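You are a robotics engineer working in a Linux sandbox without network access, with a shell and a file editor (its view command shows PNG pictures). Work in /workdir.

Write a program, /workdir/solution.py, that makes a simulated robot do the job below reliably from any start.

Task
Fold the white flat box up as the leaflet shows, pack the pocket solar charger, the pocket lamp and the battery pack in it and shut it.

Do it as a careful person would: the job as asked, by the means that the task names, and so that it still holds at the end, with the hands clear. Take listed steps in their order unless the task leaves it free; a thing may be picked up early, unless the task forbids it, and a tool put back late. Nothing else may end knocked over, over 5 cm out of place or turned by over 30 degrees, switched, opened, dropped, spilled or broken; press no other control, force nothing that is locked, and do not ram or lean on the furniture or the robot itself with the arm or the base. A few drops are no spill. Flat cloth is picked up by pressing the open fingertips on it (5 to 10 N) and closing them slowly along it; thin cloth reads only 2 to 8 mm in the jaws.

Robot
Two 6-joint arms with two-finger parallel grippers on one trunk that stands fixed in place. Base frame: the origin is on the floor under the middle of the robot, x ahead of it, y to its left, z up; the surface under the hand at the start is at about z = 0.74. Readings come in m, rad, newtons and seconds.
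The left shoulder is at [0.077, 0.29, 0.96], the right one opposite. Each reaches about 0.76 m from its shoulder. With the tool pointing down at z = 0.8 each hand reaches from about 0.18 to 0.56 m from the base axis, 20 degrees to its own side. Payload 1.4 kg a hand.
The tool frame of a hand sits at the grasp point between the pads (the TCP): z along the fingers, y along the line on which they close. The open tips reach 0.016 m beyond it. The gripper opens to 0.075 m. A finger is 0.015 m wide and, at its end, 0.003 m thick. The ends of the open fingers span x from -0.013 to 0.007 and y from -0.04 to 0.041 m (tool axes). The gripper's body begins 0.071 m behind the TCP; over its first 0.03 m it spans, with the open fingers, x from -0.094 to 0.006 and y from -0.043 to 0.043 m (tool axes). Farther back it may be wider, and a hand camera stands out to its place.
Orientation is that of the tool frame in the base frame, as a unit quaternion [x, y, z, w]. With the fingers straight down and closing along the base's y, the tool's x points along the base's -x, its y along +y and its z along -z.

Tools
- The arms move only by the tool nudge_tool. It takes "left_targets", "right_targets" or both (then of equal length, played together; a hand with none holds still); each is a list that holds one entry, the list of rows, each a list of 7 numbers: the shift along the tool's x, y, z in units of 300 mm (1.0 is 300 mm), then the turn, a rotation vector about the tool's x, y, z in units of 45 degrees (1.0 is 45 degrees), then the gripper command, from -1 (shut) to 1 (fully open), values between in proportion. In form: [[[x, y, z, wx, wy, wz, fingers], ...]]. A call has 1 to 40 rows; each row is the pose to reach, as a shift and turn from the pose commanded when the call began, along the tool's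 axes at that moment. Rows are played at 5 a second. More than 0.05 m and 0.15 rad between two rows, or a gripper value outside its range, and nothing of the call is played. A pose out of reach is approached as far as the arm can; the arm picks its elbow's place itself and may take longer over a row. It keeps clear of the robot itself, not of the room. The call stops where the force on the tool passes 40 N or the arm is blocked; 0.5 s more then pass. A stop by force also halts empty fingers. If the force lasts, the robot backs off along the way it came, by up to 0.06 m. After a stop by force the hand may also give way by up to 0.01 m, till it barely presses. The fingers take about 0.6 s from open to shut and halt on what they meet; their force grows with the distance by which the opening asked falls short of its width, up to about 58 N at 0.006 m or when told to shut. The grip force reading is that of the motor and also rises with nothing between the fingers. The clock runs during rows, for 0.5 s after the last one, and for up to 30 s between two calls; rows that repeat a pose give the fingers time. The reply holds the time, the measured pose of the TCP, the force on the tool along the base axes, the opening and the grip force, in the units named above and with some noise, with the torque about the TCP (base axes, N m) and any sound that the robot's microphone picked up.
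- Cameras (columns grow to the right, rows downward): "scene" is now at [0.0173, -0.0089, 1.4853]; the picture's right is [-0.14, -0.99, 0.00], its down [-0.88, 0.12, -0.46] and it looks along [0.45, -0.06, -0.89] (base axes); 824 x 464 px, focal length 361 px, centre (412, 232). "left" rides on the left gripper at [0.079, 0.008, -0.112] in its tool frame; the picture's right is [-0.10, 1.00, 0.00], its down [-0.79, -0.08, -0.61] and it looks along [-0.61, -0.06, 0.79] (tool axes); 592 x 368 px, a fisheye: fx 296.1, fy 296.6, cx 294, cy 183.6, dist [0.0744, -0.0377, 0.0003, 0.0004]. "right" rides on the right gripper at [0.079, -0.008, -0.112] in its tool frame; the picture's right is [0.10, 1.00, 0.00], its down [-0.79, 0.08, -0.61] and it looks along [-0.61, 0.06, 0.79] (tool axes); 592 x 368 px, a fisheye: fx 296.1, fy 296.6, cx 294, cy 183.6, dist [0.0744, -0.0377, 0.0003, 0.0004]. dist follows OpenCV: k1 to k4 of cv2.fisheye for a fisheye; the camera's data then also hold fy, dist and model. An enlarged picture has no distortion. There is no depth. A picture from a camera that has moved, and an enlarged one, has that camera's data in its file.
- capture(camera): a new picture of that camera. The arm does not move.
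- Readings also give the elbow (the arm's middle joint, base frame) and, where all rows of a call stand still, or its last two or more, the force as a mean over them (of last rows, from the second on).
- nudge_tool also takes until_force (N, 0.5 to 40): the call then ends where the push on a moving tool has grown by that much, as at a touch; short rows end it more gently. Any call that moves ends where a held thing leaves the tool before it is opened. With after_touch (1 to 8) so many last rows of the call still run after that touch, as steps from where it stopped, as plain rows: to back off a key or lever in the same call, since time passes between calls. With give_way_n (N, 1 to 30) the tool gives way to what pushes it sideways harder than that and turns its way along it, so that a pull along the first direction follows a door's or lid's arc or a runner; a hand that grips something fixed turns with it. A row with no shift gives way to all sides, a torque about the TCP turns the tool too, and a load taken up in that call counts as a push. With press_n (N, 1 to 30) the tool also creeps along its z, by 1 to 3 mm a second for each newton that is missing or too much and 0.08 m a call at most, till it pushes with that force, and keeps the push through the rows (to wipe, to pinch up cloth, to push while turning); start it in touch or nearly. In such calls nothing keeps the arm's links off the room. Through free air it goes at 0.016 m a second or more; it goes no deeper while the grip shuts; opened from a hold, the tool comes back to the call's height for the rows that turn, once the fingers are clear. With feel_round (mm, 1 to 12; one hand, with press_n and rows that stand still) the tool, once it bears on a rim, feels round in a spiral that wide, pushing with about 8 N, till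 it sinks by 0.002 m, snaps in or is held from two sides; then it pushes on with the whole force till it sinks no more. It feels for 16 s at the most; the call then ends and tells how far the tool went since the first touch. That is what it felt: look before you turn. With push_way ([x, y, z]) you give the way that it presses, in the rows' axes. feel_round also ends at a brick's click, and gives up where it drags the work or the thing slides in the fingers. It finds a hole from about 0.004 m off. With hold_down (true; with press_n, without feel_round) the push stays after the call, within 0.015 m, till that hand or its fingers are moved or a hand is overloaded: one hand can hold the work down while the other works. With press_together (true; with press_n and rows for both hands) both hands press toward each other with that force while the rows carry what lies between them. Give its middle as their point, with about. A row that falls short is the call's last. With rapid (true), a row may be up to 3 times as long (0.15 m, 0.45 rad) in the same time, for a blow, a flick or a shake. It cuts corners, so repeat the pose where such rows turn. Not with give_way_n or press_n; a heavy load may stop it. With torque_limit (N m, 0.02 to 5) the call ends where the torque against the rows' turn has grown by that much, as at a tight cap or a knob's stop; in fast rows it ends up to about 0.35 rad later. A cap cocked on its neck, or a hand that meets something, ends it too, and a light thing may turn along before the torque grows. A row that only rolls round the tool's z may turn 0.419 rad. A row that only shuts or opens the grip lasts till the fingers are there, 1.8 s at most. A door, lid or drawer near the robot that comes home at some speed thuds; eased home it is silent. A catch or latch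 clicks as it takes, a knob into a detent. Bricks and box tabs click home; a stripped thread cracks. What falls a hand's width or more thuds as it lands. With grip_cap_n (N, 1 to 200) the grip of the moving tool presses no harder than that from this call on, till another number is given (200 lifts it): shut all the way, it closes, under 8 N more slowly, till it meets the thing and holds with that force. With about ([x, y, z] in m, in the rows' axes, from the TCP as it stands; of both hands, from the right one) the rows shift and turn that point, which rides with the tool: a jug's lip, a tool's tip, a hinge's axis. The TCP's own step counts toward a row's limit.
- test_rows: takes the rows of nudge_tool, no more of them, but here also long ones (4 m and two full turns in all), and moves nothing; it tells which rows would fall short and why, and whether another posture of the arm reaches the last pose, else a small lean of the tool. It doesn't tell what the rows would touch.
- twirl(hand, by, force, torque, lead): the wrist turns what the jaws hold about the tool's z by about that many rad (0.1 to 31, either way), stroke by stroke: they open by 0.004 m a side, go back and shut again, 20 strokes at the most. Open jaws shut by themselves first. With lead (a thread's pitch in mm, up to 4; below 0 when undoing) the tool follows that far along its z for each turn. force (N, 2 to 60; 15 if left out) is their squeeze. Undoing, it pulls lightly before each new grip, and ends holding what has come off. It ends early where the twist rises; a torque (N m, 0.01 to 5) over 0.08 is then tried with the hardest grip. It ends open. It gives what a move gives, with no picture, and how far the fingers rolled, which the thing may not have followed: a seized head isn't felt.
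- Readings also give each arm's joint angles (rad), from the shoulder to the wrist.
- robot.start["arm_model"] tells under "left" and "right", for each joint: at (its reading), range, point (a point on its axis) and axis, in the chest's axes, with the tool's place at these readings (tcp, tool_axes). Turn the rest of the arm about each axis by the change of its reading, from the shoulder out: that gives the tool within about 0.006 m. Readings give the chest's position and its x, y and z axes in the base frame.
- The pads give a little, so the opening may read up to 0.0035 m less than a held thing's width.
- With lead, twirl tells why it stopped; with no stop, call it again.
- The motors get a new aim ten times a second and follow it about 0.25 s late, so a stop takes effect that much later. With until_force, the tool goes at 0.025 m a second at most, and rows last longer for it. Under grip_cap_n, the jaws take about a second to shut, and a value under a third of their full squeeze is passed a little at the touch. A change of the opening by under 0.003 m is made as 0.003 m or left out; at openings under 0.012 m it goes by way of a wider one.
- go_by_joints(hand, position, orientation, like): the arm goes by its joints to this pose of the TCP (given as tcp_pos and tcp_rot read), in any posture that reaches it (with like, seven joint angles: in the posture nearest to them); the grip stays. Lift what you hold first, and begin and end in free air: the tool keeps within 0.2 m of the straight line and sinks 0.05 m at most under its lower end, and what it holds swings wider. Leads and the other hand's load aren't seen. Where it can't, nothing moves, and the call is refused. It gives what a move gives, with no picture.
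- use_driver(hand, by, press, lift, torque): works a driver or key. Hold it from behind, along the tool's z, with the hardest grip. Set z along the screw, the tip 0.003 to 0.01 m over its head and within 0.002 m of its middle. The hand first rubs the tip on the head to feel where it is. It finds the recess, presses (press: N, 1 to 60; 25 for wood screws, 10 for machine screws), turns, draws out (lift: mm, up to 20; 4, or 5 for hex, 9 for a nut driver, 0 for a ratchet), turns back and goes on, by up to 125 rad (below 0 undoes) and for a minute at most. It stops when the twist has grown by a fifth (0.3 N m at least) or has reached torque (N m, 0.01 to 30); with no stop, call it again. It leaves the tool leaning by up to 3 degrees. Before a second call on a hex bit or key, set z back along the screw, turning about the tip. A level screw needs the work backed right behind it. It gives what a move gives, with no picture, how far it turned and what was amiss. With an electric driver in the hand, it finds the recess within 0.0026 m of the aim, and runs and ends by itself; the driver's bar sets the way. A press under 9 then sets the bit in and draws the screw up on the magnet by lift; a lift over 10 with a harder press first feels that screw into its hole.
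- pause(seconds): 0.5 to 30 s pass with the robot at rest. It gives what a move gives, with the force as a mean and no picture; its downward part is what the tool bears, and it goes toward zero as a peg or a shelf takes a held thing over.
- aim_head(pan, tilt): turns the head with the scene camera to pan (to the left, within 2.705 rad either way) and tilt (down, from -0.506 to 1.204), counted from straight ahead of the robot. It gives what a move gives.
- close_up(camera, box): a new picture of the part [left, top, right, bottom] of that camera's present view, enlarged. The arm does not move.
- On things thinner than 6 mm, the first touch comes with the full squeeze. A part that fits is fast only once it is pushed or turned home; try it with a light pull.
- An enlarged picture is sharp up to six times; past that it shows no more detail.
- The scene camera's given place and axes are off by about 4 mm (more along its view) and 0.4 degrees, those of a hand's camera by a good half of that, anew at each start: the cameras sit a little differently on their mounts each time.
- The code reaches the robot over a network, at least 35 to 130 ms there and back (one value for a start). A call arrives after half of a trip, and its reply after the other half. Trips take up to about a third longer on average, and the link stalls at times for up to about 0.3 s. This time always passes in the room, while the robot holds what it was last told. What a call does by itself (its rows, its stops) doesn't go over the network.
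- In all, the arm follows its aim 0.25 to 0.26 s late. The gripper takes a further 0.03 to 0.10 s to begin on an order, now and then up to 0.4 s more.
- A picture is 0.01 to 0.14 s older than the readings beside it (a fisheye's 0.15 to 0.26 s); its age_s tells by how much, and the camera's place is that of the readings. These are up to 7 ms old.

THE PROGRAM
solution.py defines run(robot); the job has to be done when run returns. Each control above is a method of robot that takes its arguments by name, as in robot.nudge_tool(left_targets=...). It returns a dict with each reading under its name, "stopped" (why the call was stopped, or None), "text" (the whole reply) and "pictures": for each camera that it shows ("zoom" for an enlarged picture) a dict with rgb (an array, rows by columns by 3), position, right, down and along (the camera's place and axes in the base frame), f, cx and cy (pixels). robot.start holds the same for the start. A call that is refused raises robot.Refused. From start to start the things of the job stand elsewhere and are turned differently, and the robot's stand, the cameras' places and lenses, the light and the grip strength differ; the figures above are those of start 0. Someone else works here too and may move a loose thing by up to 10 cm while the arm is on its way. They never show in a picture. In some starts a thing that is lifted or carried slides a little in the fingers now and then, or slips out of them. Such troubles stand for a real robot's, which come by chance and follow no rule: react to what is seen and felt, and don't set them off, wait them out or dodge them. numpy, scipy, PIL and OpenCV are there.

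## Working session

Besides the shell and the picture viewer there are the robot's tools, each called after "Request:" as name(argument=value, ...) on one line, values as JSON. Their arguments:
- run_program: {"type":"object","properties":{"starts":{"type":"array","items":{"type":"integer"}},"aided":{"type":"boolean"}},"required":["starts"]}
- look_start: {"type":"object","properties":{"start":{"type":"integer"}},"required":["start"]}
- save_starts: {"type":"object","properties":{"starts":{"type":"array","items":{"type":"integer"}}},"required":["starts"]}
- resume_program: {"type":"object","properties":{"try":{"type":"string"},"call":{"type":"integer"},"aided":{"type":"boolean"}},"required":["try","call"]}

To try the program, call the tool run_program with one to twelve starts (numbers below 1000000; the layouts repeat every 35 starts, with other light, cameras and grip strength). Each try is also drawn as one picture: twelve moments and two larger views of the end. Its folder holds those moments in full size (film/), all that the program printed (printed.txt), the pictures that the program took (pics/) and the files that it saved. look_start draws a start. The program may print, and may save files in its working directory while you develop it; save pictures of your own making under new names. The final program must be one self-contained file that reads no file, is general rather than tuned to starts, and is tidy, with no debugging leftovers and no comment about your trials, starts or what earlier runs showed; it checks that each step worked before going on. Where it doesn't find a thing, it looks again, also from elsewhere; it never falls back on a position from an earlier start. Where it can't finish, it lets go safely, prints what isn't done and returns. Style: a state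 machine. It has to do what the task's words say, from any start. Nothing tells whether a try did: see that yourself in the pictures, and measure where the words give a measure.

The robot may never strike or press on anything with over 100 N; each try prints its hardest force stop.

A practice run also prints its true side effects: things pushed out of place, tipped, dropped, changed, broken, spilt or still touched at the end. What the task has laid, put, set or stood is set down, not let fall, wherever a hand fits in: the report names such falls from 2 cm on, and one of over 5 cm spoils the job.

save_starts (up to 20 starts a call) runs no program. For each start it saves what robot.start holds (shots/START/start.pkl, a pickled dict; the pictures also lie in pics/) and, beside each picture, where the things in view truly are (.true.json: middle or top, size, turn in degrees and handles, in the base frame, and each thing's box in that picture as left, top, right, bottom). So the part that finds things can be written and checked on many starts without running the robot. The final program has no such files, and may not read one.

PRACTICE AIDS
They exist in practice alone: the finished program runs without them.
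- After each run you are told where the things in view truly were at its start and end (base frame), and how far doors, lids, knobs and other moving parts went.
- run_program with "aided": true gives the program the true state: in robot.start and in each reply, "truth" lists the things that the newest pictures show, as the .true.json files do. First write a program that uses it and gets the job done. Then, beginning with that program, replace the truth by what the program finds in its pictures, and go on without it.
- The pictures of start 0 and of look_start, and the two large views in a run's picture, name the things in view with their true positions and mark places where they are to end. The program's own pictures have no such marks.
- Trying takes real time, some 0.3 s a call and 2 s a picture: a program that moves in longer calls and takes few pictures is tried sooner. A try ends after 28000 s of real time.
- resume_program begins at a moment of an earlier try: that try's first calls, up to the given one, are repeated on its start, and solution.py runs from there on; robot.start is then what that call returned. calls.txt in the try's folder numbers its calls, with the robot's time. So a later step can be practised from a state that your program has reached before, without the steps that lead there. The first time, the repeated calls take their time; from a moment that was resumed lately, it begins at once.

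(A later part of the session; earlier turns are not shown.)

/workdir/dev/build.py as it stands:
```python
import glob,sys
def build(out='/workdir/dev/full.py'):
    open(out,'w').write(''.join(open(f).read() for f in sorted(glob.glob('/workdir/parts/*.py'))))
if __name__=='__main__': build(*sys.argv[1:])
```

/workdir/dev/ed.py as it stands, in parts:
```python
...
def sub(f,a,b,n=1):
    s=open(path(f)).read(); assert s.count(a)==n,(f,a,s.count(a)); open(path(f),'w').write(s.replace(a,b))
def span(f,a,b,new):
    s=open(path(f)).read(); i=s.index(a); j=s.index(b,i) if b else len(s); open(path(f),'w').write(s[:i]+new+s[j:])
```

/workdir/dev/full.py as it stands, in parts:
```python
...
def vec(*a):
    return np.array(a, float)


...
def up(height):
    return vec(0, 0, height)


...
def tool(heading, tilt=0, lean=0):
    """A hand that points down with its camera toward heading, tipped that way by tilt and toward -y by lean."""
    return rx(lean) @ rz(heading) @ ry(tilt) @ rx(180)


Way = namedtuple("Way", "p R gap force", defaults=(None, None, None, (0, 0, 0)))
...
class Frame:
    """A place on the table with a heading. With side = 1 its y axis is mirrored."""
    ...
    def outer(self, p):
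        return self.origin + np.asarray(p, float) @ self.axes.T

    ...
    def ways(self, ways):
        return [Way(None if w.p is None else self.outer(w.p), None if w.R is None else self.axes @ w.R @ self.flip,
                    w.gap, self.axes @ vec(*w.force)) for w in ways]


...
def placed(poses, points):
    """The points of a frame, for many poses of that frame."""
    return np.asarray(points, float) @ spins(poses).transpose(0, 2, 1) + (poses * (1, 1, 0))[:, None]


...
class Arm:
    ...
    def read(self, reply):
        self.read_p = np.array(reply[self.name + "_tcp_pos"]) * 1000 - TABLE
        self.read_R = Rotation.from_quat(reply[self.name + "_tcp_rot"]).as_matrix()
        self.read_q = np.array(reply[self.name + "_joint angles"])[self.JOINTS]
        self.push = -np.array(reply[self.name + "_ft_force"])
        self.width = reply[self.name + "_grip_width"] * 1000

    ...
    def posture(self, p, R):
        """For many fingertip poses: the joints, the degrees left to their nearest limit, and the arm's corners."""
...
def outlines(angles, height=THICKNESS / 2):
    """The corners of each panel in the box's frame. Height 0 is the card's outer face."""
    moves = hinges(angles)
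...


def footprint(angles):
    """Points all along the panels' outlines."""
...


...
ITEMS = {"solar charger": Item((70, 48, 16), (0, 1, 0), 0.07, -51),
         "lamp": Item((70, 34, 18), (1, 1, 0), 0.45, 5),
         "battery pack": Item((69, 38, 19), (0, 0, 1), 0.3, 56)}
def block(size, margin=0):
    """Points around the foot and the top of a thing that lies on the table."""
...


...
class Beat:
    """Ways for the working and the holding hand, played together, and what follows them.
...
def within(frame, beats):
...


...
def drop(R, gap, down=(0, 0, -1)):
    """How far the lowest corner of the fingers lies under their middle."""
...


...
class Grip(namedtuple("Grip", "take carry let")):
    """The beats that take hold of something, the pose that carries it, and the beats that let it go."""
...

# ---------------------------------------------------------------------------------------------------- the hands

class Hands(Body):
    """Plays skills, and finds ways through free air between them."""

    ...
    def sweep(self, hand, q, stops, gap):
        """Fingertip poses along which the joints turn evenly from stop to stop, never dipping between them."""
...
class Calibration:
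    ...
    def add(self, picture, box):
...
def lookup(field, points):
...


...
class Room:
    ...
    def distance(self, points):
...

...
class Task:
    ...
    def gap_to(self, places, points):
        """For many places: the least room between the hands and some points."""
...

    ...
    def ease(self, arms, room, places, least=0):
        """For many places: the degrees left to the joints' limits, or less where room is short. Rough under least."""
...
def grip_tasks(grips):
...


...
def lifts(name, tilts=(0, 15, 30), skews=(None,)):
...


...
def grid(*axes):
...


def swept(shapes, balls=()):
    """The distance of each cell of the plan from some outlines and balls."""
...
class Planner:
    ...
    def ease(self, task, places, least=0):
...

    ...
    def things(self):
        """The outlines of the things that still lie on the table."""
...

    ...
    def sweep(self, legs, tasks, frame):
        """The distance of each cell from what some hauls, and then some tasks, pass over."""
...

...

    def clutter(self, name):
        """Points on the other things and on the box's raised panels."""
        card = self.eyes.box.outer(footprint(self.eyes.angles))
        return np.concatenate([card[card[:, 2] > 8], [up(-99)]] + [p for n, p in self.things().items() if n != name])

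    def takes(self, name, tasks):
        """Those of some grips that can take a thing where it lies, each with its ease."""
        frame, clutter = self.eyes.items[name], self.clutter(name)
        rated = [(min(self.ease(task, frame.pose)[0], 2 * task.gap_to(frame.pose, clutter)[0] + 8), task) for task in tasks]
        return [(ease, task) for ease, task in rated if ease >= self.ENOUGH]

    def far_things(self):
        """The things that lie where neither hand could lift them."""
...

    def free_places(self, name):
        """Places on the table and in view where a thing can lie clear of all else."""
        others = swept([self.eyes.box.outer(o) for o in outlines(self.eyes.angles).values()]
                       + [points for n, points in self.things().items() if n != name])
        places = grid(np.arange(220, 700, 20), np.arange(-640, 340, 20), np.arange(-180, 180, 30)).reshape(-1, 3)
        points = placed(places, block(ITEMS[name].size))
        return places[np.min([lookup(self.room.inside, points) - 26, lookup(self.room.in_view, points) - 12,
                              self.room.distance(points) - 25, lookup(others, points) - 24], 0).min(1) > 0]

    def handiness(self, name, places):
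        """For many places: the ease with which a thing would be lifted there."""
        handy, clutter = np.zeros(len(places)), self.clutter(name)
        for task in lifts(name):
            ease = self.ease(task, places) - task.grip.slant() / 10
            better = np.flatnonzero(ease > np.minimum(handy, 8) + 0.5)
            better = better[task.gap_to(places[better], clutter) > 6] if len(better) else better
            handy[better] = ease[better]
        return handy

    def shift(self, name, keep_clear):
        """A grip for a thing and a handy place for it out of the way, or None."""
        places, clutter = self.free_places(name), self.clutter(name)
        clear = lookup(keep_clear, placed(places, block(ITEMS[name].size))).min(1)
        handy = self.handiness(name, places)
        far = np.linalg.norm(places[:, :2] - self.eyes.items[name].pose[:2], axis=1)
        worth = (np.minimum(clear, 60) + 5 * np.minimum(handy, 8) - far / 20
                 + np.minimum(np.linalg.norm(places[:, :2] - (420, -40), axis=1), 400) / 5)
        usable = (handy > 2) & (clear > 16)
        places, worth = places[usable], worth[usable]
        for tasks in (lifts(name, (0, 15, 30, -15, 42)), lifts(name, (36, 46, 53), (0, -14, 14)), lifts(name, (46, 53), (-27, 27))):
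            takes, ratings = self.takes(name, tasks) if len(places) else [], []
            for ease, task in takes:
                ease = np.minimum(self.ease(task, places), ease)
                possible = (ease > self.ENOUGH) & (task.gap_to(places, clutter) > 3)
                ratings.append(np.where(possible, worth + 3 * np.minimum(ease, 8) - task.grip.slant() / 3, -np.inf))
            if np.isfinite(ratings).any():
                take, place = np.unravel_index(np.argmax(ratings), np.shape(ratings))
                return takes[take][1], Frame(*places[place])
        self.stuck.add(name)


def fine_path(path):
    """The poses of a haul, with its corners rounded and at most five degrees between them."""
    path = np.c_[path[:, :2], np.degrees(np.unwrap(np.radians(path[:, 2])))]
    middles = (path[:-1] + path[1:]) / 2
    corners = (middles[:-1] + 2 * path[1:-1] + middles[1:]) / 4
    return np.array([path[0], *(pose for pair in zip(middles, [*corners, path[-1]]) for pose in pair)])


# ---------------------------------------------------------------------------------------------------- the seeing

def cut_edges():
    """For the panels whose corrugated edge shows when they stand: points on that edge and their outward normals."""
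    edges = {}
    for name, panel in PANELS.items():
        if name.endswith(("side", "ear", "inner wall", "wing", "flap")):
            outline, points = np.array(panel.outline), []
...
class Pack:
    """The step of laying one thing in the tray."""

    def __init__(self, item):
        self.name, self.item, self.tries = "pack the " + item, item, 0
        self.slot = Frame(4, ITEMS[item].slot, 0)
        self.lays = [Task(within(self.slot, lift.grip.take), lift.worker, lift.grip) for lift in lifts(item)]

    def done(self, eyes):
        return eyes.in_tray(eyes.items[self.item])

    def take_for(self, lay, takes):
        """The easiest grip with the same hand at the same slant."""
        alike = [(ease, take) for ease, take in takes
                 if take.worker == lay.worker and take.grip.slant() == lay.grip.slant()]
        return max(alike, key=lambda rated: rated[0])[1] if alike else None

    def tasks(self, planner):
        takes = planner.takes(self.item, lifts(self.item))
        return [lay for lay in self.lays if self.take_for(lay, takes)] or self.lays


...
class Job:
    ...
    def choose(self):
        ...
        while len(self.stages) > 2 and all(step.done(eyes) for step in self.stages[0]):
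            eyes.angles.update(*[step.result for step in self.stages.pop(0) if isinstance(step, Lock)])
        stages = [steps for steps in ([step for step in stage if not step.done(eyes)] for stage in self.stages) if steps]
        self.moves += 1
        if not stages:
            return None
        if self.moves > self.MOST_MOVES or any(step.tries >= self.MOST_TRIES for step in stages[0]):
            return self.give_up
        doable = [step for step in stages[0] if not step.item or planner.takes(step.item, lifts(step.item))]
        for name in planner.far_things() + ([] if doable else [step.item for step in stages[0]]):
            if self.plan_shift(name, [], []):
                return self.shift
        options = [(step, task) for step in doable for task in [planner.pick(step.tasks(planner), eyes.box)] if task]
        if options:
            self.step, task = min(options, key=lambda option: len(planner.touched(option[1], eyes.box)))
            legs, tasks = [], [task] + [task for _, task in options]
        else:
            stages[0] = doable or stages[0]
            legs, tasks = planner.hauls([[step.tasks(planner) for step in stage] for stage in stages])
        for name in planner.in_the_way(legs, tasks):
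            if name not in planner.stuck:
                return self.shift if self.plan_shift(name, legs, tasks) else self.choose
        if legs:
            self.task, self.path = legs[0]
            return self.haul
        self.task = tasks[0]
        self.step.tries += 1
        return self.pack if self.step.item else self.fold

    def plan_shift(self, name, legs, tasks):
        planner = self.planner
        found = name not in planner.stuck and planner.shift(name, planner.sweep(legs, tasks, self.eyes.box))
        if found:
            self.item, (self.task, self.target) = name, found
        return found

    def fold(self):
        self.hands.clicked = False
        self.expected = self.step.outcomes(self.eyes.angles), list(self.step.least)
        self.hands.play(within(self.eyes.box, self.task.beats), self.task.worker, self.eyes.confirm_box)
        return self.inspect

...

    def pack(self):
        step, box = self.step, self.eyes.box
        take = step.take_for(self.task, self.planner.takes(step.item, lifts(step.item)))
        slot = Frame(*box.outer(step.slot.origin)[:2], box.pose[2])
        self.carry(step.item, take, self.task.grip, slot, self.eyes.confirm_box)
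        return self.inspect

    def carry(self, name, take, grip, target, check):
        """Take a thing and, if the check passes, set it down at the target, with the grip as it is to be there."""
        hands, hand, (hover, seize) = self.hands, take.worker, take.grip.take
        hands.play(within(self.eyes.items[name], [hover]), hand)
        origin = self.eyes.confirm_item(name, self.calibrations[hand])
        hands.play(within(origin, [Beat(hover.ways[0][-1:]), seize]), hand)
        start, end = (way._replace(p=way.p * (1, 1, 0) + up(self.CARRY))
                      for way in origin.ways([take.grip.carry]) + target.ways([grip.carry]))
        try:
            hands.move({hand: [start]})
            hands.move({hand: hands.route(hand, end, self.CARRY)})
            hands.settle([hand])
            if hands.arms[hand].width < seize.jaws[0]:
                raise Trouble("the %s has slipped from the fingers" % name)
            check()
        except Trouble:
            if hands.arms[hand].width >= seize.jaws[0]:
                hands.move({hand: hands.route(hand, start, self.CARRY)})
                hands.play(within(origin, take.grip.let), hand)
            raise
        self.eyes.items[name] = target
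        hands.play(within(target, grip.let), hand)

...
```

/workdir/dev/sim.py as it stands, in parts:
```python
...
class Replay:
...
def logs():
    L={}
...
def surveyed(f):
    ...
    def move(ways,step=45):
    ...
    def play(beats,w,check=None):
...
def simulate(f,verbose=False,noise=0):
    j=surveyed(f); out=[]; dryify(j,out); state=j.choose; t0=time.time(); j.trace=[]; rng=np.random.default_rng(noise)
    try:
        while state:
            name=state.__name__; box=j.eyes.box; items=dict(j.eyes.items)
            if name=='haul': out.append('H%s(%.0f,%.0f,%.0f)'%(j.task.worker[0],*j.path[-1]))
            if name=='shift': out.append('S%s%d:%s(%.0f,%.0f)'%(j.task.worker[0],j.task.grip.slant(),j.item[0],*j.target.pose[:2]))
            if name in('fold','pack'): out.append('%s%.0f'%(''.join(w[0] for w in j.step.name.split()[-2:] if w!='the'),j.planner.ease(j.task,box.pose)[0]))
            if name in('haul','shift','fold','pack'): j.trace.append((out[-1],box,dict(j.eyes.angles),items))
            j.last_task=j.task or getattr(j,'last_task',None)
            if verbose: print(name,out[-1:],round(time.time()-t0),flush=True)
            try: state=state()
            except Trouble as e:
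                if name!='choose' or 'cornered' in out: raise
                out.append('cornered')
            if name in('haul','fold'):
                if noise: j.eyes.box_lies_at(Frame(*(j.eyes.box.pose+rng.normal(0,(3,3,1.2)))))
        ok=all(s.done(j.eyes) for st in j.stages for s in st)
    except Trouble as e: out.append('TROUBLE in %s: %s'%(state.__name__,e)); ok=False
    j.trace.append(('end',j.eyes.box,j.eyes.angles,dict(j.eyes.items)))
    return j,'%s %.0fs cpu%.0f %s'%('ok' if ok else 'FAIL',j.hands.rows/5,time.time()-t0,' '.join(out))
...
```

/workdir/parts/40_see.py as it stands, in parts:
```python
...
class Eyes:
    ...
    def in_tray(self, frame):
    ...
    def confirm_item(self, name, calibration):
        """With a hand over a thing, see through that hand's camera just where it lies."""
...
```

```bash
cd /workdir; cat parts/15_box.py | sed -n 1,80p; sed -n 1,60p parts/20_skills.py; grep -n "def confirm_item" -A32 parts/40_see.py; grep -n "def spot" -A50 parts/40_see.py
```

```text
# ---------------------------------------------------------------------------------------------------- the box

Panel = namedtuple("Panel", "parent pivot axis outline")
SIDES = {-1: "right", 1: "left"}


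def both_halves(half):
    return half + [(u, -v) for u, v in half[::-1]]


def make_panels():
    """The blank as it lies flat. Each panel turns up about its crease, and parents come before their children."""
    panels = {
        "floor": Panel(None, (0, 0), (0, 0), both_halves([(-56.5, 96.5), (56.5, 96.5)])),
        "front wall": Panel("floor", (-56.5, 0), (0, 1), both_halves([(-101.5, 97.8), (-61.5, 97.8), (-56.5, 96.5)])),
        "wall top": Panel("front wall", (-101.5, 0), (0, 1), both_halves([(-108.4, 93.2), (-101.5, 93.2)])),
        "inner wall": Panel("wall top", (-108.4, 0), (0, 1), both_halves(
            [(-150.3, 35.5), (-153.3, 37.8), (-153.3, 68.6), (-150.3, 71), (-150.3, 90.5), (-108.4, 93.2)])),
        "back wall": Panel("floor", (56.5, 0), (0, -1), both_halves([(56.5, 96.1), (101.5, 96.1)])),
        "lid": Panel("back wall", (101.5, 0), (0, -1), both_halves([(101.5, 92), (204.6, 92)])),
        "flap": Panel("lid", (204.6, 0), (0, -1), both_halves([(204.6, 87), (241.5, 75.2)]))}
    for side, name in SIDES.items():
        def half(*outline):
            return [(u, side * v) for u, v in outline[::side]]

        wall = name + " side"
        panels[wall] = Panel("floor", (0, side * 96.5), (side, 0),
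                             half((-53.5, 96.5), (-53.5, 141.5), (53.5, 141.5), (53.5, 96.5)))
        panels[name + " front ear"] = Panel(wall, (-53.2, 0), (0, 1), half(
            (-53.2, 100.2), (-110.8, 100.2), (-110.8, 129.5), (-91.5, 139.5), (-53.2, 139.5)))
        panels[name + " back ear"] = Panel(wall, (53.2, 0), (0, -1), half(
            (53.2, 139.5), (85.5, 139.5), (105, 129.5), (105, 100.2), (53.2, 100.2)))
        panels[name + " wing"] = Panel("lid", (0, side * 92), (side, 0), half(
            (108, 92), (109.5, 99), (113.8, 106), (122.5, 114.2), (133.2, 121.1), (148.2, 128.7), (183, 128.7), (197.5, 92)))
    return panels


PANELS = make_panels()
FLAT = dict.fromkeys(PANELS, 0.0)
SLOTS = [[(u, side * v) for u, v in ((-51.5, 34.8), (-46.8, 34.8), (-46.8, 71.4), (-51.5, 71.4))] for side in SIDES]
THICKNESS = 3.0


def hinges(angles):
    """For each panel, the turn and the shift that take it from the flat blank to its folded place."""
    moves = {None: (np.eye(3), np.zeros(3))}
    for name, panel in PANELS.items():
        R, t = moves[panel.parent]
        step, pivot = turn(np.radians(angles[name]) * vec(*panel.axis, 0)), vec(*panel.pivot, THICKNESS / 2)
        moves[name] = R @ step, t + R @ (pivot - step @ pivot)
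    return moves


def outlines(angles, height=THICKNESS / 2):
    """The corners of each panel in the box's frame. Height 0 is the card's outer face."""
    moves = hinges(angles)
    return {name: np.insert(np.array(panel.outline, float), 2, height, 1) @ moves[name][0].T + moves[name][1]
            for name, panel in PANELS.items()}


def footprint(angles):
    """Points all along the panels' outlines."""
    points = np.concatenate([np.linspace(a, b, int(np.linalg.norm(b - a) / 30) + 2)
                             for outline in outlines(angles).values() for a, b in zip(outline, np.roll(outline, -1, 0))])
    return points[np.unique(np.round(points / 12), axis=0, return_index=True)[1]]


Item = namedtuple("Item", "size colour strength slot")
ITEMS = {"solar charger": Item((70, 48, 16), (0, 1, 0), 0.07, -51),
         "lamp": Item((70, 34, 18), (1, 1, 0), 0.45, 5),
         "battery pack": Item((69, 38, 19), (0, 0, 1), 0.3, 56)}


def block(size, margin=0):
    """Points around the foot and the top of a thing that lies on the table."""
    u, v = size[0] / 2 + margin, size[1] / 2 + margin
    outline = both_halves([(-u, 1), (-u, v - 3), (3 - u, v), (-u / 3, v), (u / 3, v), (u - 3, v), (u, v - 3), (u, 1)])
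    return np.array([(*p, z) for p in outline for z in (2, size[2] - 1)])


# ---------------------------------------------------------------------------------------------------- the skills
# A skill is a list of beats in the frame of the box. One hand works and the other may hold.

class Beat:
    """Ways for the working and the holding hand, played together, and what follows them.

    step: the longest stride. settle: the hands are in free air and correct their place. wait: seconds for a crease
    to take its set. jaws: the least and the most that the moved hand's jaws must read. leave: that hand goes to rest.
    when: a test of the hands and the moved arm, without which the beat is left out.
    """

    def __init__(self, work=(), hold=(), step=45, settle=False, wait=0, jaws=None, leave=False, when=None):
        self.ways = ([Way(*w) for w in work], [Way(*w) for w in hold])
        self.step, self.settle, self.wait, self.jaws = step, settle, wait, jaws
        self.leave, self.when = leave, when

    def but(self, work, hold):
        return Beat(work, hold, self.step, self.settle, self.wait, self.jaws, self.leave, self.when)


def clicked(hands, _):
    return hands.clicked


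def not_clicked(hands, _):
    return not hands.clicked


def lagging(_, arm):
    """Whether friction holds the fingertip back from where it is pushed along the table."""
    return (arm.aim.p - arm.tip()[0]) @ unit(arm.aim.force * (1, 1, 0)) > 3.5


def within(frame, beats):
    return [b.but(*map(frame.ways, b.ways)) for b in beats]


def on_side(side, beats):
    """Skills are written for the box's right side (-1) and mirrored for its left (1)."""
    return within(Frame(0, 0, 0, side), beats)


def by_holder(beats):
    return [b.but(*b.ways[::-1]) for b in beats]


def to_follow(beats):
    """Beats that count when a place is chosen for a skill, but are left to the next skill."""
    return [Beat(*beat.ways, leave=beat.leave, when=lambda *_: False) for beat in beats]


def still(rows, gap=None, force=(0, 0, 0)):
    return [(None, None, gap, force)] * rows


def drop(R, gap, down=(0, 0, -1)):
    """How far the lowest corner of the fingers lies under their middle."""
    return max(down @ R @ (x, y, 0) for x in (-13, 7) for y in (-gap / 2 - 3, gap / 2 + 3))
302:    def confirm_item(self, name, calibration):
303-        """With a hand over a thing, see through that hand's camera just where it lies."""
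304-        hand, frame = calibration.arm.name, self.items[name]
305-        view, _ = calibration.view(self.hands.call("capture", camera=hand)["pictures"][hand])
306-        seen, fit = max(item_candidates(view, np.median(calibration.tables, 0), 0, name, frame),
307-                        key=lambda found: found[1], default=(frame, 0))
308-        if fit < 0.6 or np.linalg.norm(seen.origin - frame.origin) > 16 or (fit > 0.85 and abs(seen.pose[2] - frame.pose[2]) > 15):
309-            self.doubt(name, frame)
310-            return frame
311-        return seen if fit > 0.85 else frame
236:    def spot(self, sight, names, least):
237-        """Note where the sight shows the things, and return those that it does not show."""
238-        missing = []
239-        for name in names:
240-            expected = self.items.get(name, self.box).origin
241-            found = [(fit - np.linalg.norm(frame.origin - expected) / 1000, frame)
242-                     for frame, fit in item_candidates(sight.view, sight.table, sight.hidden, name)
243-                     if fit > (0.4 if self.in_tray(frame) else least) and np.linalg.norm(frame.origin - expected) < 600]
244-            if found:
245-                self.items[name] = max(found, key=lambda f: f[0])[1]
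246-            else:
247-                missing.append(name)
248-        return missing
249-
250-    def find_items(self, names):
251-        """Look closely where the things were, then over the whole table, then all round with the hands aside."""
252-        def missing_from_close(names):
253-            known = [self.items[name].origin for name in names if name in self.items]
254-            return self.spot(self.close_up(np.array(known), 70), names, 0.8) if known else names
255-
256-        names, usual = missing_from_close(names), self.gaze
257-        for hand, gazes in ((None, [usual]), ("right", self.GAZES), ("left", self.GAZES)):
258-            if names and hand:
259-                self.hands.stand_aside(hand)
260-            for gaze in gazes:
261-                if names:
262-                    self.spot(self.sight(self.capture(gaze)), names, 0.7)
263-                    names = missing_from_close(names)
264-        if self.gaze != usual:
265-            self.capture(usual)
266-        if names:
267-            raise Trouble("the %s is not to be seen" % names[0])
268-
269-    def find_box(self, guesses, free):
270-        """Fit the box's pose and free angles where it was, or else wherever it is. Gives the sight that showed it."""
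271-        pose, fits = self.box.pose, []
272-        for gaze in (None, self.gaze, *self.GAZES):
273-            if gaze:
274-                wide = self.sight(self.capture(gaze)).ignore(self.items)
275-                starts = [(start, angles) for angles in guesses for start in box_candidates(wide.view, angles)]
276-                starts += [(self.box.pose + (x, y, 0), guesses[0]) for x in (-60, 0, 60) for y in (-60, 0, 60)]
277-                pose = max((wide.place_box(*start) for start in starts), key=lambda fit: fit[1])[0]
278-            sight = self.close_up(Frame(*pose).outer(np.concatenate([footprint(angles) for angles in guesses])), 25)
279-            pose, angles = sight.ignore(self.items).fit_box(pose, guesses, free)
280-            fits.append((np.nan_to_num(sight.agreement(pose, angles)), sight, pose, angles))
281-            if fits[-1][0] > 0.85:
282-                break
283-        agreement, sight, pose, angles = max(fits, key=lambda fit: fit[0])
284-        if agreement < 0.75:
285-            raise Trouble("the box is not to be seen")
286-        self.box_lies_at(Frame(*pose[:2], wrap(pose[2])))
```

```bash
cd /workdir; ls runs/167_start159/pics | grep -v json | tr '\n' ' '; python3 - <<'E'
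import cv2,glob,numpy as np
fs=sorted(glob.glob('/workdir/runs/167_start159/pics/*_left.png')+glob.glob('/workdir/runs/167_start159/pics/*_right.png'))[-6:]
ims=[cv2.imread(f) for f in fs]
cv2.imwrite('pics/t.png',np.vstack([np.hstack(ims[:3]),np.hstack(ims[3:])]))
E
```

```text
000_left.png 000_right.png 000_scene.png 005_scene.png 006_zoom.png 007_scene.png 008_zoom.png 009_scene.png 011_scene.png 015_left.png 019_left.png 022_left.png 026_left.png 029_left.png 033_left.png 037_left.png 041_left.png 044_left.png 047_zoom.png 051_right.png 055_right.png 058_right.png 062_right.png 065_right.png 069_right.png 073_right.png 076_right.png 080_right.png 083_zoom.png 089_zoom.png 098_zoom.png 099_zoom.png 104_zoom.png 114_zoom.png 115_zoom.png 121_zoom.png 145_zoom.png 146_zoom.png 152_zoom.png 174_zoom.png 175_zoom.png 181_zoom.png 186_zoom.png 187_zoom.png 193_zoom.png 219_zoom.png 220_zoom.png 225_left.png 236_zoom.png 237_zoom.png 243_zoom.png 248_zoom.png 249_zoom.png 255_zoom.png 278_zoom.png 279_zoom.png 284_zoom.png 314_zoom.png 315_zoom.png 320_zoom.png 336_zoom.png 337_zoom.png 342_zoom.png 358_zoom.png 359_zoom.png 365_zoom.png 370_zoom.png 371_zoom.png 376_zoom.png 392_zoom.png 393_zoom.png 399_right.png 406_zoom.png 410_zoom.png 411_zoom.png 416_left.png 423_zoom.png 428_zoom.png 429_zoom.png 434_right.png 441_zoom.png 445_zoom.png 451_zoom.png 456_zoom.png 462_zoom.png 490_zoom.png 497_zoom.png 510_zoom.png 
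```

```bash
cd /workdir; python3 - <<'E'
import cv2,glob,numpy as np
ims=[cv2.imread('runs/167_start159/pics/'+f) for f in ('416_left.png','445_zoom.png')]
ims=[cv2.resize(i,None,fx=560/i.shape[0],fy=560/i.shape[0]) for i in ims]
cv2.imwrite('pics/t.png',np.hstack(ims))
E
```

```text
(no output)
```

View /workdir/pics/t.png

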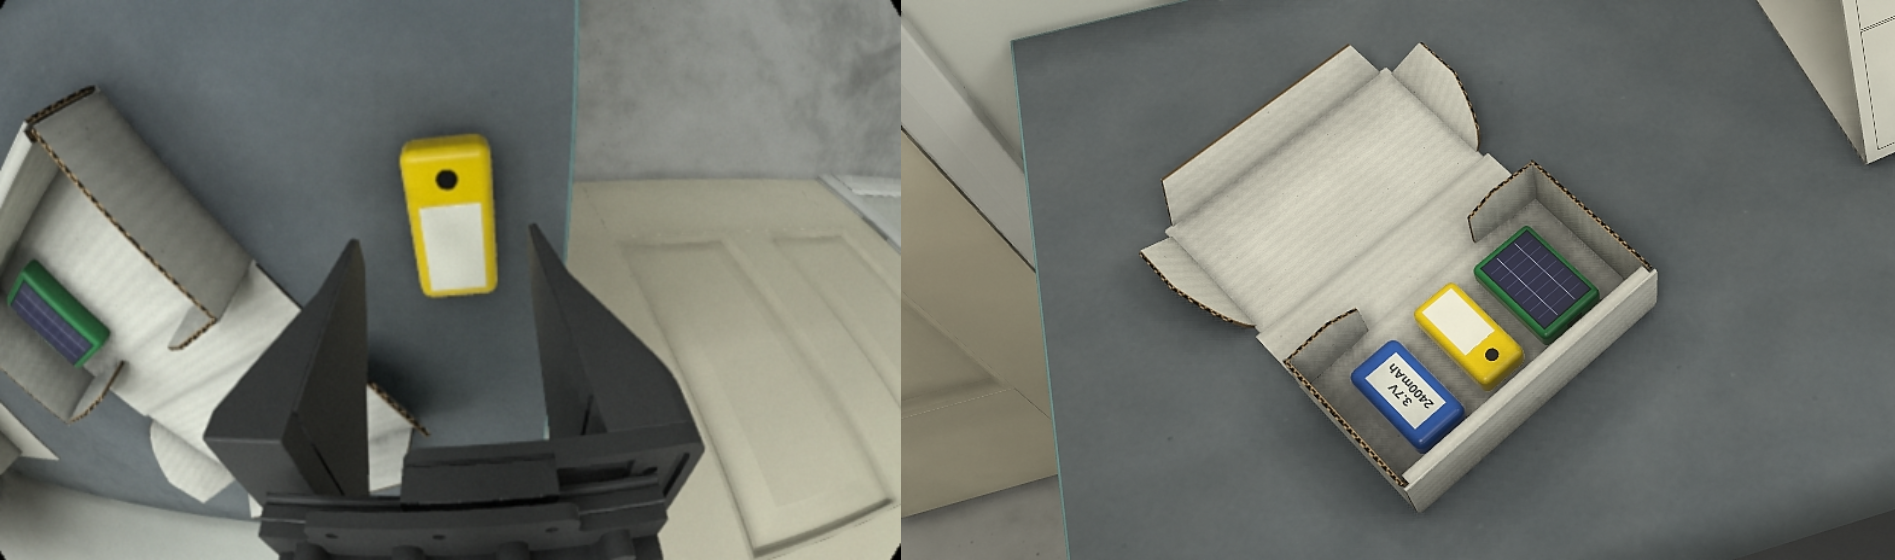

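```bash
cd /workdir/dev; cat dj.py; sed -n 60,100p ../parts/20_skills.py; python3 - <<'E'
from sim import *
j=surveyed(logs()[33]); a=j.hands.arms['left']
for p in (vec(724,93,22),vec(750,88,10),vec(620,100,22)):
  for hd in (163,-17):
    print(p,hd,[(t,round(float(a.posture(p,tool(hd,t*(1 if hd>90 else -1)))[1]),1)) for t in (25,30,35,40,45,50,55,60,65,70)])
E
```

```text
"""the job with logging and checkpoints; truth is only printed"""
from hz import *
import full,time,traceback
from p1 import tf,TN
from p3 import LONG
BACK={v:k for k,v in LONG.items()}
class Rec:
    def __init__(s,robot,start=None): s.r=robot; s.start=start or robot.start; s.Refused=robot.Refused; s.n=0; s.truth={}; s.clock=0; s.log=[]; s.f=open('trace.txt','w'); s.note(robot.start)
    def note(s,r):
        for t in r.get('truth') or []: s.truth[t['name'].replace('white flat box ','')]=t
        s.clock=r.get('clock',s.clock)
    def say(s,*a): print(*a,file=s.f,flush=True)
    def __getattr__(s,name):
        def f(**kw):
            r=getattr(s.r,name)(**kw); s.n+=1; s.note(r)
            if s.n<30: s.log.append((name,kw,r))
            if r.get('stopped'): s.say('   STOP',s.n,r['stopped'][:90])
            for l in r['text'].split('\n'):
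                if any(k in l.lower() for k in('heard','out of reach')): s.say('   TEXT',s.n,l[:160])
            return r
        return f
def instrument(j,r):
    H,E=j.hands,j.eyes; f=lambda v:'(%.0f %.0f %.0f)'%tuple(v); r.last={}; r.bias=r.__dict__.get('bias')
    def tang(): return {SHORT[k]:t['now'] for k,t in r.truth.items() if k in SHORT}
    def off():
        if 'white flat box' not in r.truth or E.box is None or r.bias is None: return ''
        t=r.truth['white flat box']; p=tf(t)+r.bias; d=E.box.inner(p*(1,1,0)); dy=wrap(p[2]-E.box.pose[2])
        return '' if abs(d).max()<2.5 and abs(dy)<1 and not t['tilt'] else 'box(%.0f %.0f %.0f|%s)'%(d[0],d[1],dy,t['tilt'])
    def play(beats,w,check=None):
        for i,b in enumerate(beats):
            n=r.n
            try: Hands.play(H,[b],w,check if b.settle else None)
            finally:
                if b.settle: check=None
                a=tang(); ch=' '.join('%s %.0f'%(k,v) for k,v in a.items() if abs(v-r.last.get(k,0))>2); r.last.update({k:v for k,v in a.items() if abs(v-r.last.get(k,0))>2})
                if r.n>n: r.say('  %d #%d'%(i,r.n),' '.join('%s%s F%s w%.1f'%(h[0],f(E.box.inner(a.tip()[0])),f(a.push@E.box.axes),a.width) for h,a in H.arms.items() if not a.parked),ch,off())
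            if r.__dict__.get('fails') and r.fails[0]==i: r.fails.pop(0); raise Trouble('injected')
    H.play=play
    agree=Sight.agreement
    def agreement(s,pose,angles):
        v=agree(s,pose,angles); r.say('  agree #%d %.2f'%(r.n,v)); return v
    Sight.agreement=agreement
    ci=E.confirm_item
    def confirm_item(n,c):
        fr=ci(n,c); r.say('  confirm',n,fr.pose-E.items[n].pose); return fr
    E.confirm_item=confirm_item
    def wrap_state(name):
        g=getattr(j,name)
        def state():
            tag=''
            if name=='haul': tag='H%s(%.0f,%.0f,%.0f)'%(j.task.worker[0],*j.path[-1])
            if name=='shift': tag='S%s%d:%s(%.0f,%.0f)'%(j.task.worker[0],j.task.grip.slant(),j.item[0],*j.target.pose[:2])
            if name in('fold','pack'): tag='%s/%s%.0f'%(''.join(w[0] for w in j.step.name.split()[-2:] if w!='the'),j.task.worker[0],j.planner.ease(j.task,E.box.pose)[0])
            if tag:
                r.tags=r.__dict__.get('tags',[])+[name+(j.item if name=='shift' else '' if name=='haul' else j.step.name)]
                if len(r.tags)>4 and len(set(r.tags[-5:]))==1: print('LOOP'); return None
                r.say('==',tag,'#%d t%.0f'%(r.n,r.clock),E.box.pose,j.step.tasks(j.planner).index(j.task) if name=='fold' else ''); print(tag,end=' ')
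            if name=='choose': ck(j,r)
            if name=='recover': r.say('== recover #%d'%r.n)
            free=j.expected[1] if j.expected else []
            try: nxt=g()
            except Trouble as e: r.say('TROUBLE #%d'%r.n,e); print('#%d'%r.n,end=' '); raise
            if name=='survey':
                if r.truth: r.bias=E.box.pose-tf(r.truth['white flat box'])
                pickle.dump((r.start,r.log),open('log.pkl','wb'))
            if name=='calibrate': r.say('cal',[(len(c.sightings),np.degrees(c.arm.errors[:6]),c.arm.errors[6:9],'%.2f'%np.sqrt(np.mean(c.misses(c.arm.errors/c.DOUBT)[18:]**2))) for c in j.calibrations.values() if c.sightings])
            if name=='inspect':
                a=tang(); txt=' '.join('%s%.0f'%(BACK[k],E.angles[k])+('/%.0f'%a[BACK[k]] if BACK[k] in a and abs(a[BACK[k]]-E.angles[k])>4 else '') for k in free)
                r.say('  seen #%d'%r.n,E.box.pose,txt,off(),*['%s%s'%(n[0],f(E.box.inner(fr.origin)+up(wrap(2*(fr.pose[2]-E.box.pose[2]))/2))) for n,fr in E.items.items() if E.in_tray(fr)])
                if txt: print('[%s]'%txt,end=' ')
            return nxt
        state.__name__=name; setattr(j,name,state)
    for n in 'survey calibrate inspect choose fold haul shift pack recover'.split(): wrap_state(n)
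def ck(j,r):
    os.makedirs('ck',exist_ok=True); E={k:v for k,v in j.eyes.__dict__.items() if k not in('hands','room','confirm_item')}
    if not os.path.exists('ck/room.pkl'): pickle.dump((r.start,j.eyes.room),open('ck/room.pkl','wb'))
    pickle.dump((j.hands.arms,j.calibrations,E,len(j.stages),r.truth,r.bias),open('ck/%d.pkl'%r.n,'wb'))
def restore(robot,run,n):
    d='/workdir/runs/%s/ck/'%run; start,room=pickle.load(open(d+'room.pkl','rb')); arms,cal,E,ns,truth,bias=pickle.load(open(d+'%d.pkl'%n,'rb'))
    r=Rec(robot,start); r.n=n
    if 'white flat box' in r.truth and abs(tf(r.truth['white flat box'])-tf(truth['white flat box'])).max()>15: raise RuntimeError('replay diverged')
    r.truth={**truth,**r.truth}; r.bias=bias; j=Job(r); j.hands.arms=arms; j.calibrations=cal; j.eyes.__dict__.update(E); j.hands.room=j.eyes.room=room
    j.planner=Planner(arms,j.eyes); j.stages=j.stages[-ns:]; j.uncalibrated=[]; return j,r
def go(j,r):
    instrument(j,r)
    try: j.run()
    except Exception: traceback.print_exc(limit=-4); raise
    finally: print('t%.0f'%r.clock)
def run(robot):
    r=Rec(robot); go(Job(r),r)
Job.MOST_TROUBLES=5
class Halt(BaseException): pass
def resume(run,n,moves=99,prepare=None):
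    def f(robot):
        j,r=restore(robot,run,n); choose=j.choose; count=[0]
        def limited():
            count[0]+=1
            return choose() if count[0]<=moves else None
        j.choose=limited; j.survey=lambda:j.choose
        if prepare: prepare(j,r)
        b=r.bias; instrument(j,r); j.survey=lambda:j.choose; j.run(); print('t%.0f'%r.clock); robot.aim_head(pan=2.5,tilt=0)
    return f
def fail(*beats):
    def prepare(j,r): r.fails=list(beats)
    return prepare
def jolt(du=0,dv=0,dyaw=0,**arms):
    """perturb the believed box pose, and the arms' believed tips (box axes)"""
    def prepare(j,r):
        b=j.eyes.box
        for h,d in arms.items(): a=j.hands.arms[h]; a.errors[6:9]-=b.axes@vec(*d); a.restart()
        j.eyes.box=Frame(*b.outer((du,dv,0))[:2],b.pose[2]+dyaw)
    return prepare
class Lab:
    """free experiments from a checkpoint"""
    def __init__(s,robot,run,n): s.j,s.r=restore(robot,run,n); s.H,s.E=s.j.hands,s.j.eyes
    def rep(s,tag='',*keys):
        f=lambda v:'(%.1f %.1f %.1f)'%tuple(v); E=s.E; t=s.r.truth['white flat box']; p=tf(t)+s.r.bias; d=E.box.inner(p*(1,1,0))
        a={SHORT[k]:t['now'] for k,t in s.r.truth.items() if k in SHORT}
        print(tag,' '.join('%s%s F(%.0f %.0f %.0f) w%.1f'%(h[0],f(E.box.inner(a.tip()[0])),*(a.push@E.box.axes),a.width) for h,a in s.H.arms.items() if not a.parked),'b(%.0f %.0f %.0f)'%(d[0],d[1],wrap(p[2]-E.box.pose[2])),' '.join('%s%.0f'%(k,a[k]) for k in keys if k in a))
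    def do(s,beats,hand,side=-1,v=True,keys=()):
        for i,b in enumerate(within(s.E.box,on_side(side,beats))):
            try: s.H.play([b],hand)
            finally:
                if v: s.rep(' %d'%i,*keys)
    def snap(s,h): return s.H.call('capture',camera=h)
def lab(f,run,n):
    def g(robot):
        b=Lab(robot,run,n)
        try: f(b)
        except Trouble as e: print('TROUBLE',b.r.n,e)
        print('t%.0f'%b.r.clock); robot.aim_head(pan=2.5,tilt=0)
    return g
    return max(down @ R @ (x, y, 0) for x in (-13, 7) for y in (-gap / 2 - 3, gap / 2 + 3))


def set_of(bent):
    """The angle that a crease springs back to."""
    return 0.62 * (bent - 12)


CARD, DOUBLE_WALL, EAR = (1.0, 4.5), (8.1, 12.5), (36.8, 41)
LIGHTLY = 7.4


class Grip(namedtuple("Grip", "take carry let")):
    """The beats that take hold of something, the pose that carries it, and the beats that let it go."""

    def slant(self):
        return round(np.degrees(np.arccos(min(-self.carry.R[2, 2], 1))))


def grip_on_side(side, grip):
    return Grip(on_side(side, grip.take), Frame(0, 0, 0, side).ways([grip.carry])[0], on_side(side, grip.let))


def ear_grip(R):
    """One fingertip pushes against the edge of the flat back ear, which puts the other just over the slit beside it."""
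    def outer_finger(v, z, lean, force=(0, 0, 0)):
        return vec(74 + 12 * R[0, 2], v, z + drop(R, 0)) + rx(lean) @ vec(0, 20, 0), rx(lean) @ R, 40, force

    p = vec(74, -119.8, drop(R, 0))
    take = [Beat([outer_finger(-147, 90, 8), outer_finger(-147, 12, 8)], settle=True),
            Beat([outer_finger(-147, 0, 8, up(-push)) for push in range(4)], step=4),
            Beat([outer_finger(-131, 0, 8, (0, 1.8, -2.5))], step=3),
            *[Beat([outer_finger(-131, 0, 8, (0, push, -1.5))] * 2, when=lagging) for push in (1.9, 2.7, 3.8, 5.2)],
            Beat([outer_finger(-130, 0, 4, (0, 1.8, -4)), outer_finger(-129, 0, 1.5, (0, 1.8, -7))]
                 + [outer_finger(-129, 0, -1, (0, 1.5, -10))] * 3 + still(3, 35.5, up(-8)), jaws=EAR)]
    return Grip(take, Way(p + up(1), R, 35.5, up(-1)), [Beat([(p, None, 42), (), (), (p + up(90),)])])


def wall_grip(u, v, R, jaws):
    """A pinch on an upright wall of the tray."""
    p, shut = vec(u, v, 27), LIGHTLY * (jaws == DOUBLE_WALL)
[724.  93.  22.] 163 [(25, -10.0), (30, -10.0), (35, -10.0), (40, -10.0), (45, -10.0), (50, 0.6), (55, 8.0), (60, 12.6), (65, 15.9), (70, 18.2)]
[724.  93.  22.] -17 [(25, -61.7), (30, -61.7), (35, -61.7), (40, -61.7), (45, -61.7), (50, -61.7), (55, -61.8), (60, -61.8), (65, -61.8), (70, -61.9)]
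[750.  88.  10.] 163 [(25, -10.0), (30, -10.0), (35, -10.0), (40, -10.0), (45, -10.0), (50, -10.0), (55, -10.0), (60, 2.7), (65, 7.6), (70, 10.7)]
[750.  88.  10.] -17 [(25, -61.9), (30, -61.9), (35, -61.9), (40, -61.9), (45, -61.9), (50, -61.9), (55, -61.9), (60, -61.9), (65, -62.0), (70, -62.0)]
[620. 100.  22.] 163 [(25, -0.3), (30, 9.5), (35, 15.7), (40, 20.6), (45, 24.6), (50, 28.0), (55, 30.9), (60, 33.2), (65, 35.1), (70, 35.2)]
[620. 100.  22.] -17 [(25, -59.0), (30, -59.1), (35, -59.1), (40, -59.3), (45, -59.4), (50, -59.6), (55, -59.8), (60, -60.1), (65, -60.4), (70, -60.7)]
```

```bash
cd /workdir/dev; cat ed.py; cat > t0.py <<'E'
from ed import *
sub('25_play','''

# ---------------------------------------------------------------------------------------------------- the hands
''','''

def item_press(size, heading, tilt):
    """The fingertips pressed on the middle of a thing's top, to drag it."""
    R = tool(heading, tilt)
    p = up(size[2] + drop(R, 0))
    take = [Beat([(p + up(75), R, 12), (p + up(40),)], settle=True),
            Beat([(p + up(5),)] + [(p, None, None, up(-push)) for push in (2, 4, 6, 6)], step=12)]
    return Grip(take, Way(p, R, 12, up(-6)), [Beat([(p,), (p + up(75),)], step=25)])


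# ---------------------------------------------------------------------------------------------------- the hands
''')
span('30_plan','    def clutter(self, name):','    def takes(','''    def clutter(self, name):
        """Points on the other things and on the box's raised panels."""
        card = self.eyes.box.outer(footprint(self.eyes.angles))
        return np.concatenate([card[card[:, 2] > 8]] + [frame.outer(block(ITEMS[other].size))
                                                        for other, frame in self.eyes.items.items() if other != name])

''')
span('30_plan','    def free_places(self, name):','    def handiness(','''    def freedom(self, name, places):
        """For many places: the room to spare for a thing that is to lie on the table, in view and clear of all else."""
        others = swept([self.eyes.box.outer(o) for o in outlines(self.eyes.angles).values()]
                       + [points for n, points in self.things().items() if n != name])
        points = placed(places, block(ITEMS[name].size))
        return np.min([lookup(self.room.inside, points) - 26, lookup(self.room.in_view, points) - 12,
                       self.room.distance(points) - 25, lookup(others, points) - 24], 0).min(1)

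''')
sub('30_plan','''        places, clutter = self.free_places(name), self.clutter(name)
''','''        places = grid(np.arange(220, 700, 20), np.arange(-640, 340, 20), np.arange(-180, 180, 30)).reshape(-1, 3)
        places, clutter = places[self.freedom(name, places) > 0], self.clutter(name)
''')
sub('30_plan','''                return takes[take][1], Frame(*places[place])
        self.stuck.add(name)
''','''                return takes[take][1], Frame(*places[place])

    def drag(self, name, keep_clear):
        """For a thing out of reach: a press on its top and a nearer place to drag it to, or None."""
        pose, size, clutter = self.eyes.items[name].pose, ITEMS[name].size, self.clutter(name)
        shifts = grid(np.arange(-260, -50, 20), np.arange(-160, 161, 20), [0]).reshape(-1, 3)
        passed = [pose + share * shifts for share in (0.25, 0.5, 0.75, 1)]
        free = np.array([self.freedom(name, places) for places in passed])
        free = (free[-1] > 0) & (free.min(0) > min(self.freedom(name, pose[None])[0], 0) - 5)
        worth = (np.minimum(lookup(keep_clear, placed(passed[-1], block(size))).min(1), 60)
                 + 8 * np.minimum(self.handiness(name, passed[-1]), 8) - shifts[:, 0] / 10 - abs(shifts[:, 1]) / 20)
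        for tilt in (30, 43, 55) if name in self.far_things() else ():
            presses = grip_tasks([item_press(size, heading, tilt) for heading in range(0, 360, 20)])
            for _, task in sorted(self.takes(name, presses), key=lambda rated: -rated[0]):
                possible = np.all([free, self.ease(task, passed[-1]) > self.ENOUGH]
                                  + [task.gap_to(places, clutter) > 3 for places in passed], 0)
                if possible.any():
                    return task, Frame(*passed[-1][np.where(possible, worth, -np.inf).argmax()])
''')
span('50_job','        doable = [step for step in stages[0]','        options = [','''        doable = [step for step in stages[0] if not step.item or planner.takes(step.item, lifts(step.item))]
        for step in stages[0]:
            if step.item and eyes.in_tray(eyes.items[step.item]):
                if step not in doable or step.tries > 3:
                    step.laid = True
                    return self.choose
                doable = [step]
                break
        for name in planner.far_things() + ([] if doable else [step.item for step in stages[0]]):
            state = self.plan_shift(name, [], [])
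            if state:
                return state
''')
sub('50_job','''            stages[0] = doable or stages[0]
''','''            for step in [] if doable else stages[0]:
                step.tries += 2
            stages[0] = doable or stages[0]
''')
sub('50_job','''                return self.shift if self.plan_shift(name, legs, tasks) else self.choose
''','''                return self.plan_shift(name, legs, tasks) or self.choose
''')
span('50_job','    def plan_shift(','    def fold(','''    def plan_shift(self, name, legs, tasks):
        """The state that brings a thing to a better place, or None if it has to stay."""
        planner = self.planner
        for state, plan in () if name in planner.stuck else ((self.shift, planner.shift), (self.drag, planner.drag)):
            found = plan(name, planner.sweep(legs, tasks, self.eyes.box))
            if found:
                self.item, (self.task, self.target) = name, found
                return state
        planner.stuck.add(name)

''')
span('50_job','    def pack(self):','    def carry(','''    def drag(self):
        hands, hand, grip = self.hands, self.task.worker, self.task.grip
        self.reach_for(self.item, self.task)
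        hands.move({hand: self.target.ways([grip.carry])}, 8)
        self.eyes.items[self.item] = self.target
        hands.play(within(self.target, grip.let), hand)
        return self.inspect

    def pack(self):
        step, box = self.step, self.eyes.box
        take = step.take_for(self.task, self.planner.takes(step.item, lifts(step.item)))
        slot = Frame(*box.outer(step.slot.origin)[:2], box.pose[2])
        step.laid = False
        self.carry(step.item, take, self.task.grip, slot, self.eyes.confirm_box)
        step.laid = True
        self.planner.stuck.clear()
        return self.inspect

    def reach_for(self, name, take):
        """Hover over a thing, look at it from there and take hold of it. Gives its place."""
        hover, seize = take.grip.take
        self.hands.play(within(self.eyes.items[name], [hover]), take.worker)
        place = self.eyes.confirm_item(name, self.calibrations[take.worker])
        self.hands.play(within(place, [Beat(hover.ways[0][-1:]), seize]), take.worker)
        return place

''')
sub('50_job','''        hands, hand, (hover, seize) = self.hands, take.worker, take.grip.take
        hands.play(within(self.eyes.items[name], [hover]), hand)
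        origin = self.eyes.confirm_item(name, self.calibrations[hand])
        hands.play(within(origin, [Beat(hover.ways[0][-1:]), seize]), hand)
''','''        hands, hand, thinnest = self.hands, take.worker, take.grip.take[-1].jaws[0]
        origin = self.reach_for(name, take)
''')
sub('50_job','hands.arms[hand].width < seize.jaws[0]','hands.arms[hand].width < thinnest')
sub('50_job','hands.arms[hand].width >= seize.jaws[0]','hands.arms[hand].width >= thinnest')
sub('50_job','''    """The step of laying one thing in the tray."""

    def __init__(self, item):
        self.name, self.item, self.tries = "pack the " + item, item, 0
''','''    """The step of laying one thing in the tray. One that has only fallen in is taken again and laid, if it can be."""

    def __init__(self, item):
        self.name, self.item, self.tries, self.laid = "pack the " + item, item, 0, False
''')
sub('50_job','''        return eyes.in_tray(eyes.items[self.item])
''','''        return self.laid and eyes.in_tray(eyes.items[self.item])
''')
s=open('sim.py').read()
s=s.replace("if name=='shift': out","if name in('shift','drag'): out").replace("out.append('S%s%d:%s(%.0f,%.0f)'%(j.task.worker[0],","out.append('%s%s%d:%s(%.0f,%.0f)'%(name[0].upper(),j.task.worker[0],").replace("if name in('haul','shift','fold','pack')","if name in('haul','shift','drag','fold','pack')")
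open('sim.py','w').write(s)
s=open('dj.py').read()
s=s.replace("if name=='shift': tag='S%s%d:%s(%.0f,%.0f)'%(j.task.worker[0],","if name in('shift','drag'): tag='%s%s%d:%s(%.0f,%.0f)'%(name[0].upper(),j.task.worker[0],").replace("j.item if name=='shift' else","j.item if name in('shift','drag') else").replace("haul shift pack recover","haul shift drag pack recover")
s=s.replace("j.stages=j.stages[-ns:]; j.uncalibrated=[];","j.stages=j.stages[-ns:]; j.uncalibrated=[]\n    for st in j.stages[-2]: st.laid=j.eyes.in_tray(j.eyes.items[st.item])\n   ")
open('dj.py','w').write(s)
E
python3 t0.py; cd ..; python3 dev/build.py; cd dev; python3 -c "import dj"; (N=1 timeout 250 python3 sim.py 33 5); sed -n 286,311p ../parts/40_see.py
```

```text
def path(f): return '/workdir/parts/'+f+('' if f.endswith('.py') else '.py')
def sub(f,a,b,n=1):
    s=open(path(f)).read(); assert s.count(a)==n,(f,a,s.count(a)); open(path(f),'w').write(s.replace(a,b))
def span(f,a,b,new):
    s=open(path(f)).read(); i=s.index(a); j=s.index(b,i) if b else len(s); open(path(f),'w').write(s[:i]+new+s[j:])
33 ok 868s cpu29 Sl46:l(600,100) Dl55:b(644,13) Sl53:b(400,80) ls4 Hr(472,-193,152) rs12 Hr(427,-168,-47) re4 Sr46:s(500,-480) Hr(405,-148,33) le12 Sr15:b(400,-440) Hr(425,-149,63) li8 lw16 f20 Hl(401,-114,3) rw10 sc20 l11 bp20 Hr(485,-97,74) l6 l6
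5 ok 809s cpu38 Hl(401,-77,-5) rs7 Hl(378,-72,-4) ls4 Hr(397,-130,27) le12 Hl(337,-50,-84) Sl0:l(500,200) Hr(415,-11,-124) re10 li6 Hl(524,8,-113) rw12 f8 Hl(415,41,-142) lw10 sc20 l20 bp13 Hl(395,35,-93) l6 l6
        self.box_lies_at(Frame(*pose[:2], wrap(pose[2])))
        self.angles = angles
        return sight

    def doubt(self, name, frame):
        """Break off over a thing that seems moved, unless a good look has already shown that this is just where it is."""
        before, self.doubted[name] = self.doubted.get(name), frame
        if not before or np.linalg.norm(before.origin - frame.origin) > 4 or abs(sind(before.pose[2] - frame.pose[2])) > 0.07:
            raise Trouble("the %s seems to have been moved" % name)

    def confirm_box(self):
        """With the hands over the box, see that it still lies where it was."""
        sight = self.close_up(self.box.outer(footprint(self.angles)), 25).ignore(self.items)
        if sight.agreement(self.box.pose, self.angles) < 0.72:
            self.doubt("box", self.box)

    def confirm_item(self, name, calibration):
        """With a hand over a thing, see through that hand's camera just where it lies."""
        hand, frame = calibration.arm.name, self.items[name]
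        view, _ = calibration.view(self.hands.call("capture", camera=hand)["pictures"][hand])
        seen, fit = max(item_candidates(view, np.median(calibration.tables, 0), 0, name, frame),
                        key=lambda found: found[1], default=(frame, 0))
        if fit < 0.6 or np.linalg.norm(seen.origin - frame.origin) > 16 or (fit > 0.85 and abs(seen.pose[2] - frame.pose[2]) > 15):
            self.doubt(name, frame)
            return frame
        return seen if fit > 0.85 else frame
```

```bash
cd /workdir; cat solution.py
```

```text
import sys; sys.path.insert(0,'/workdir/dev')
from dj import *
```

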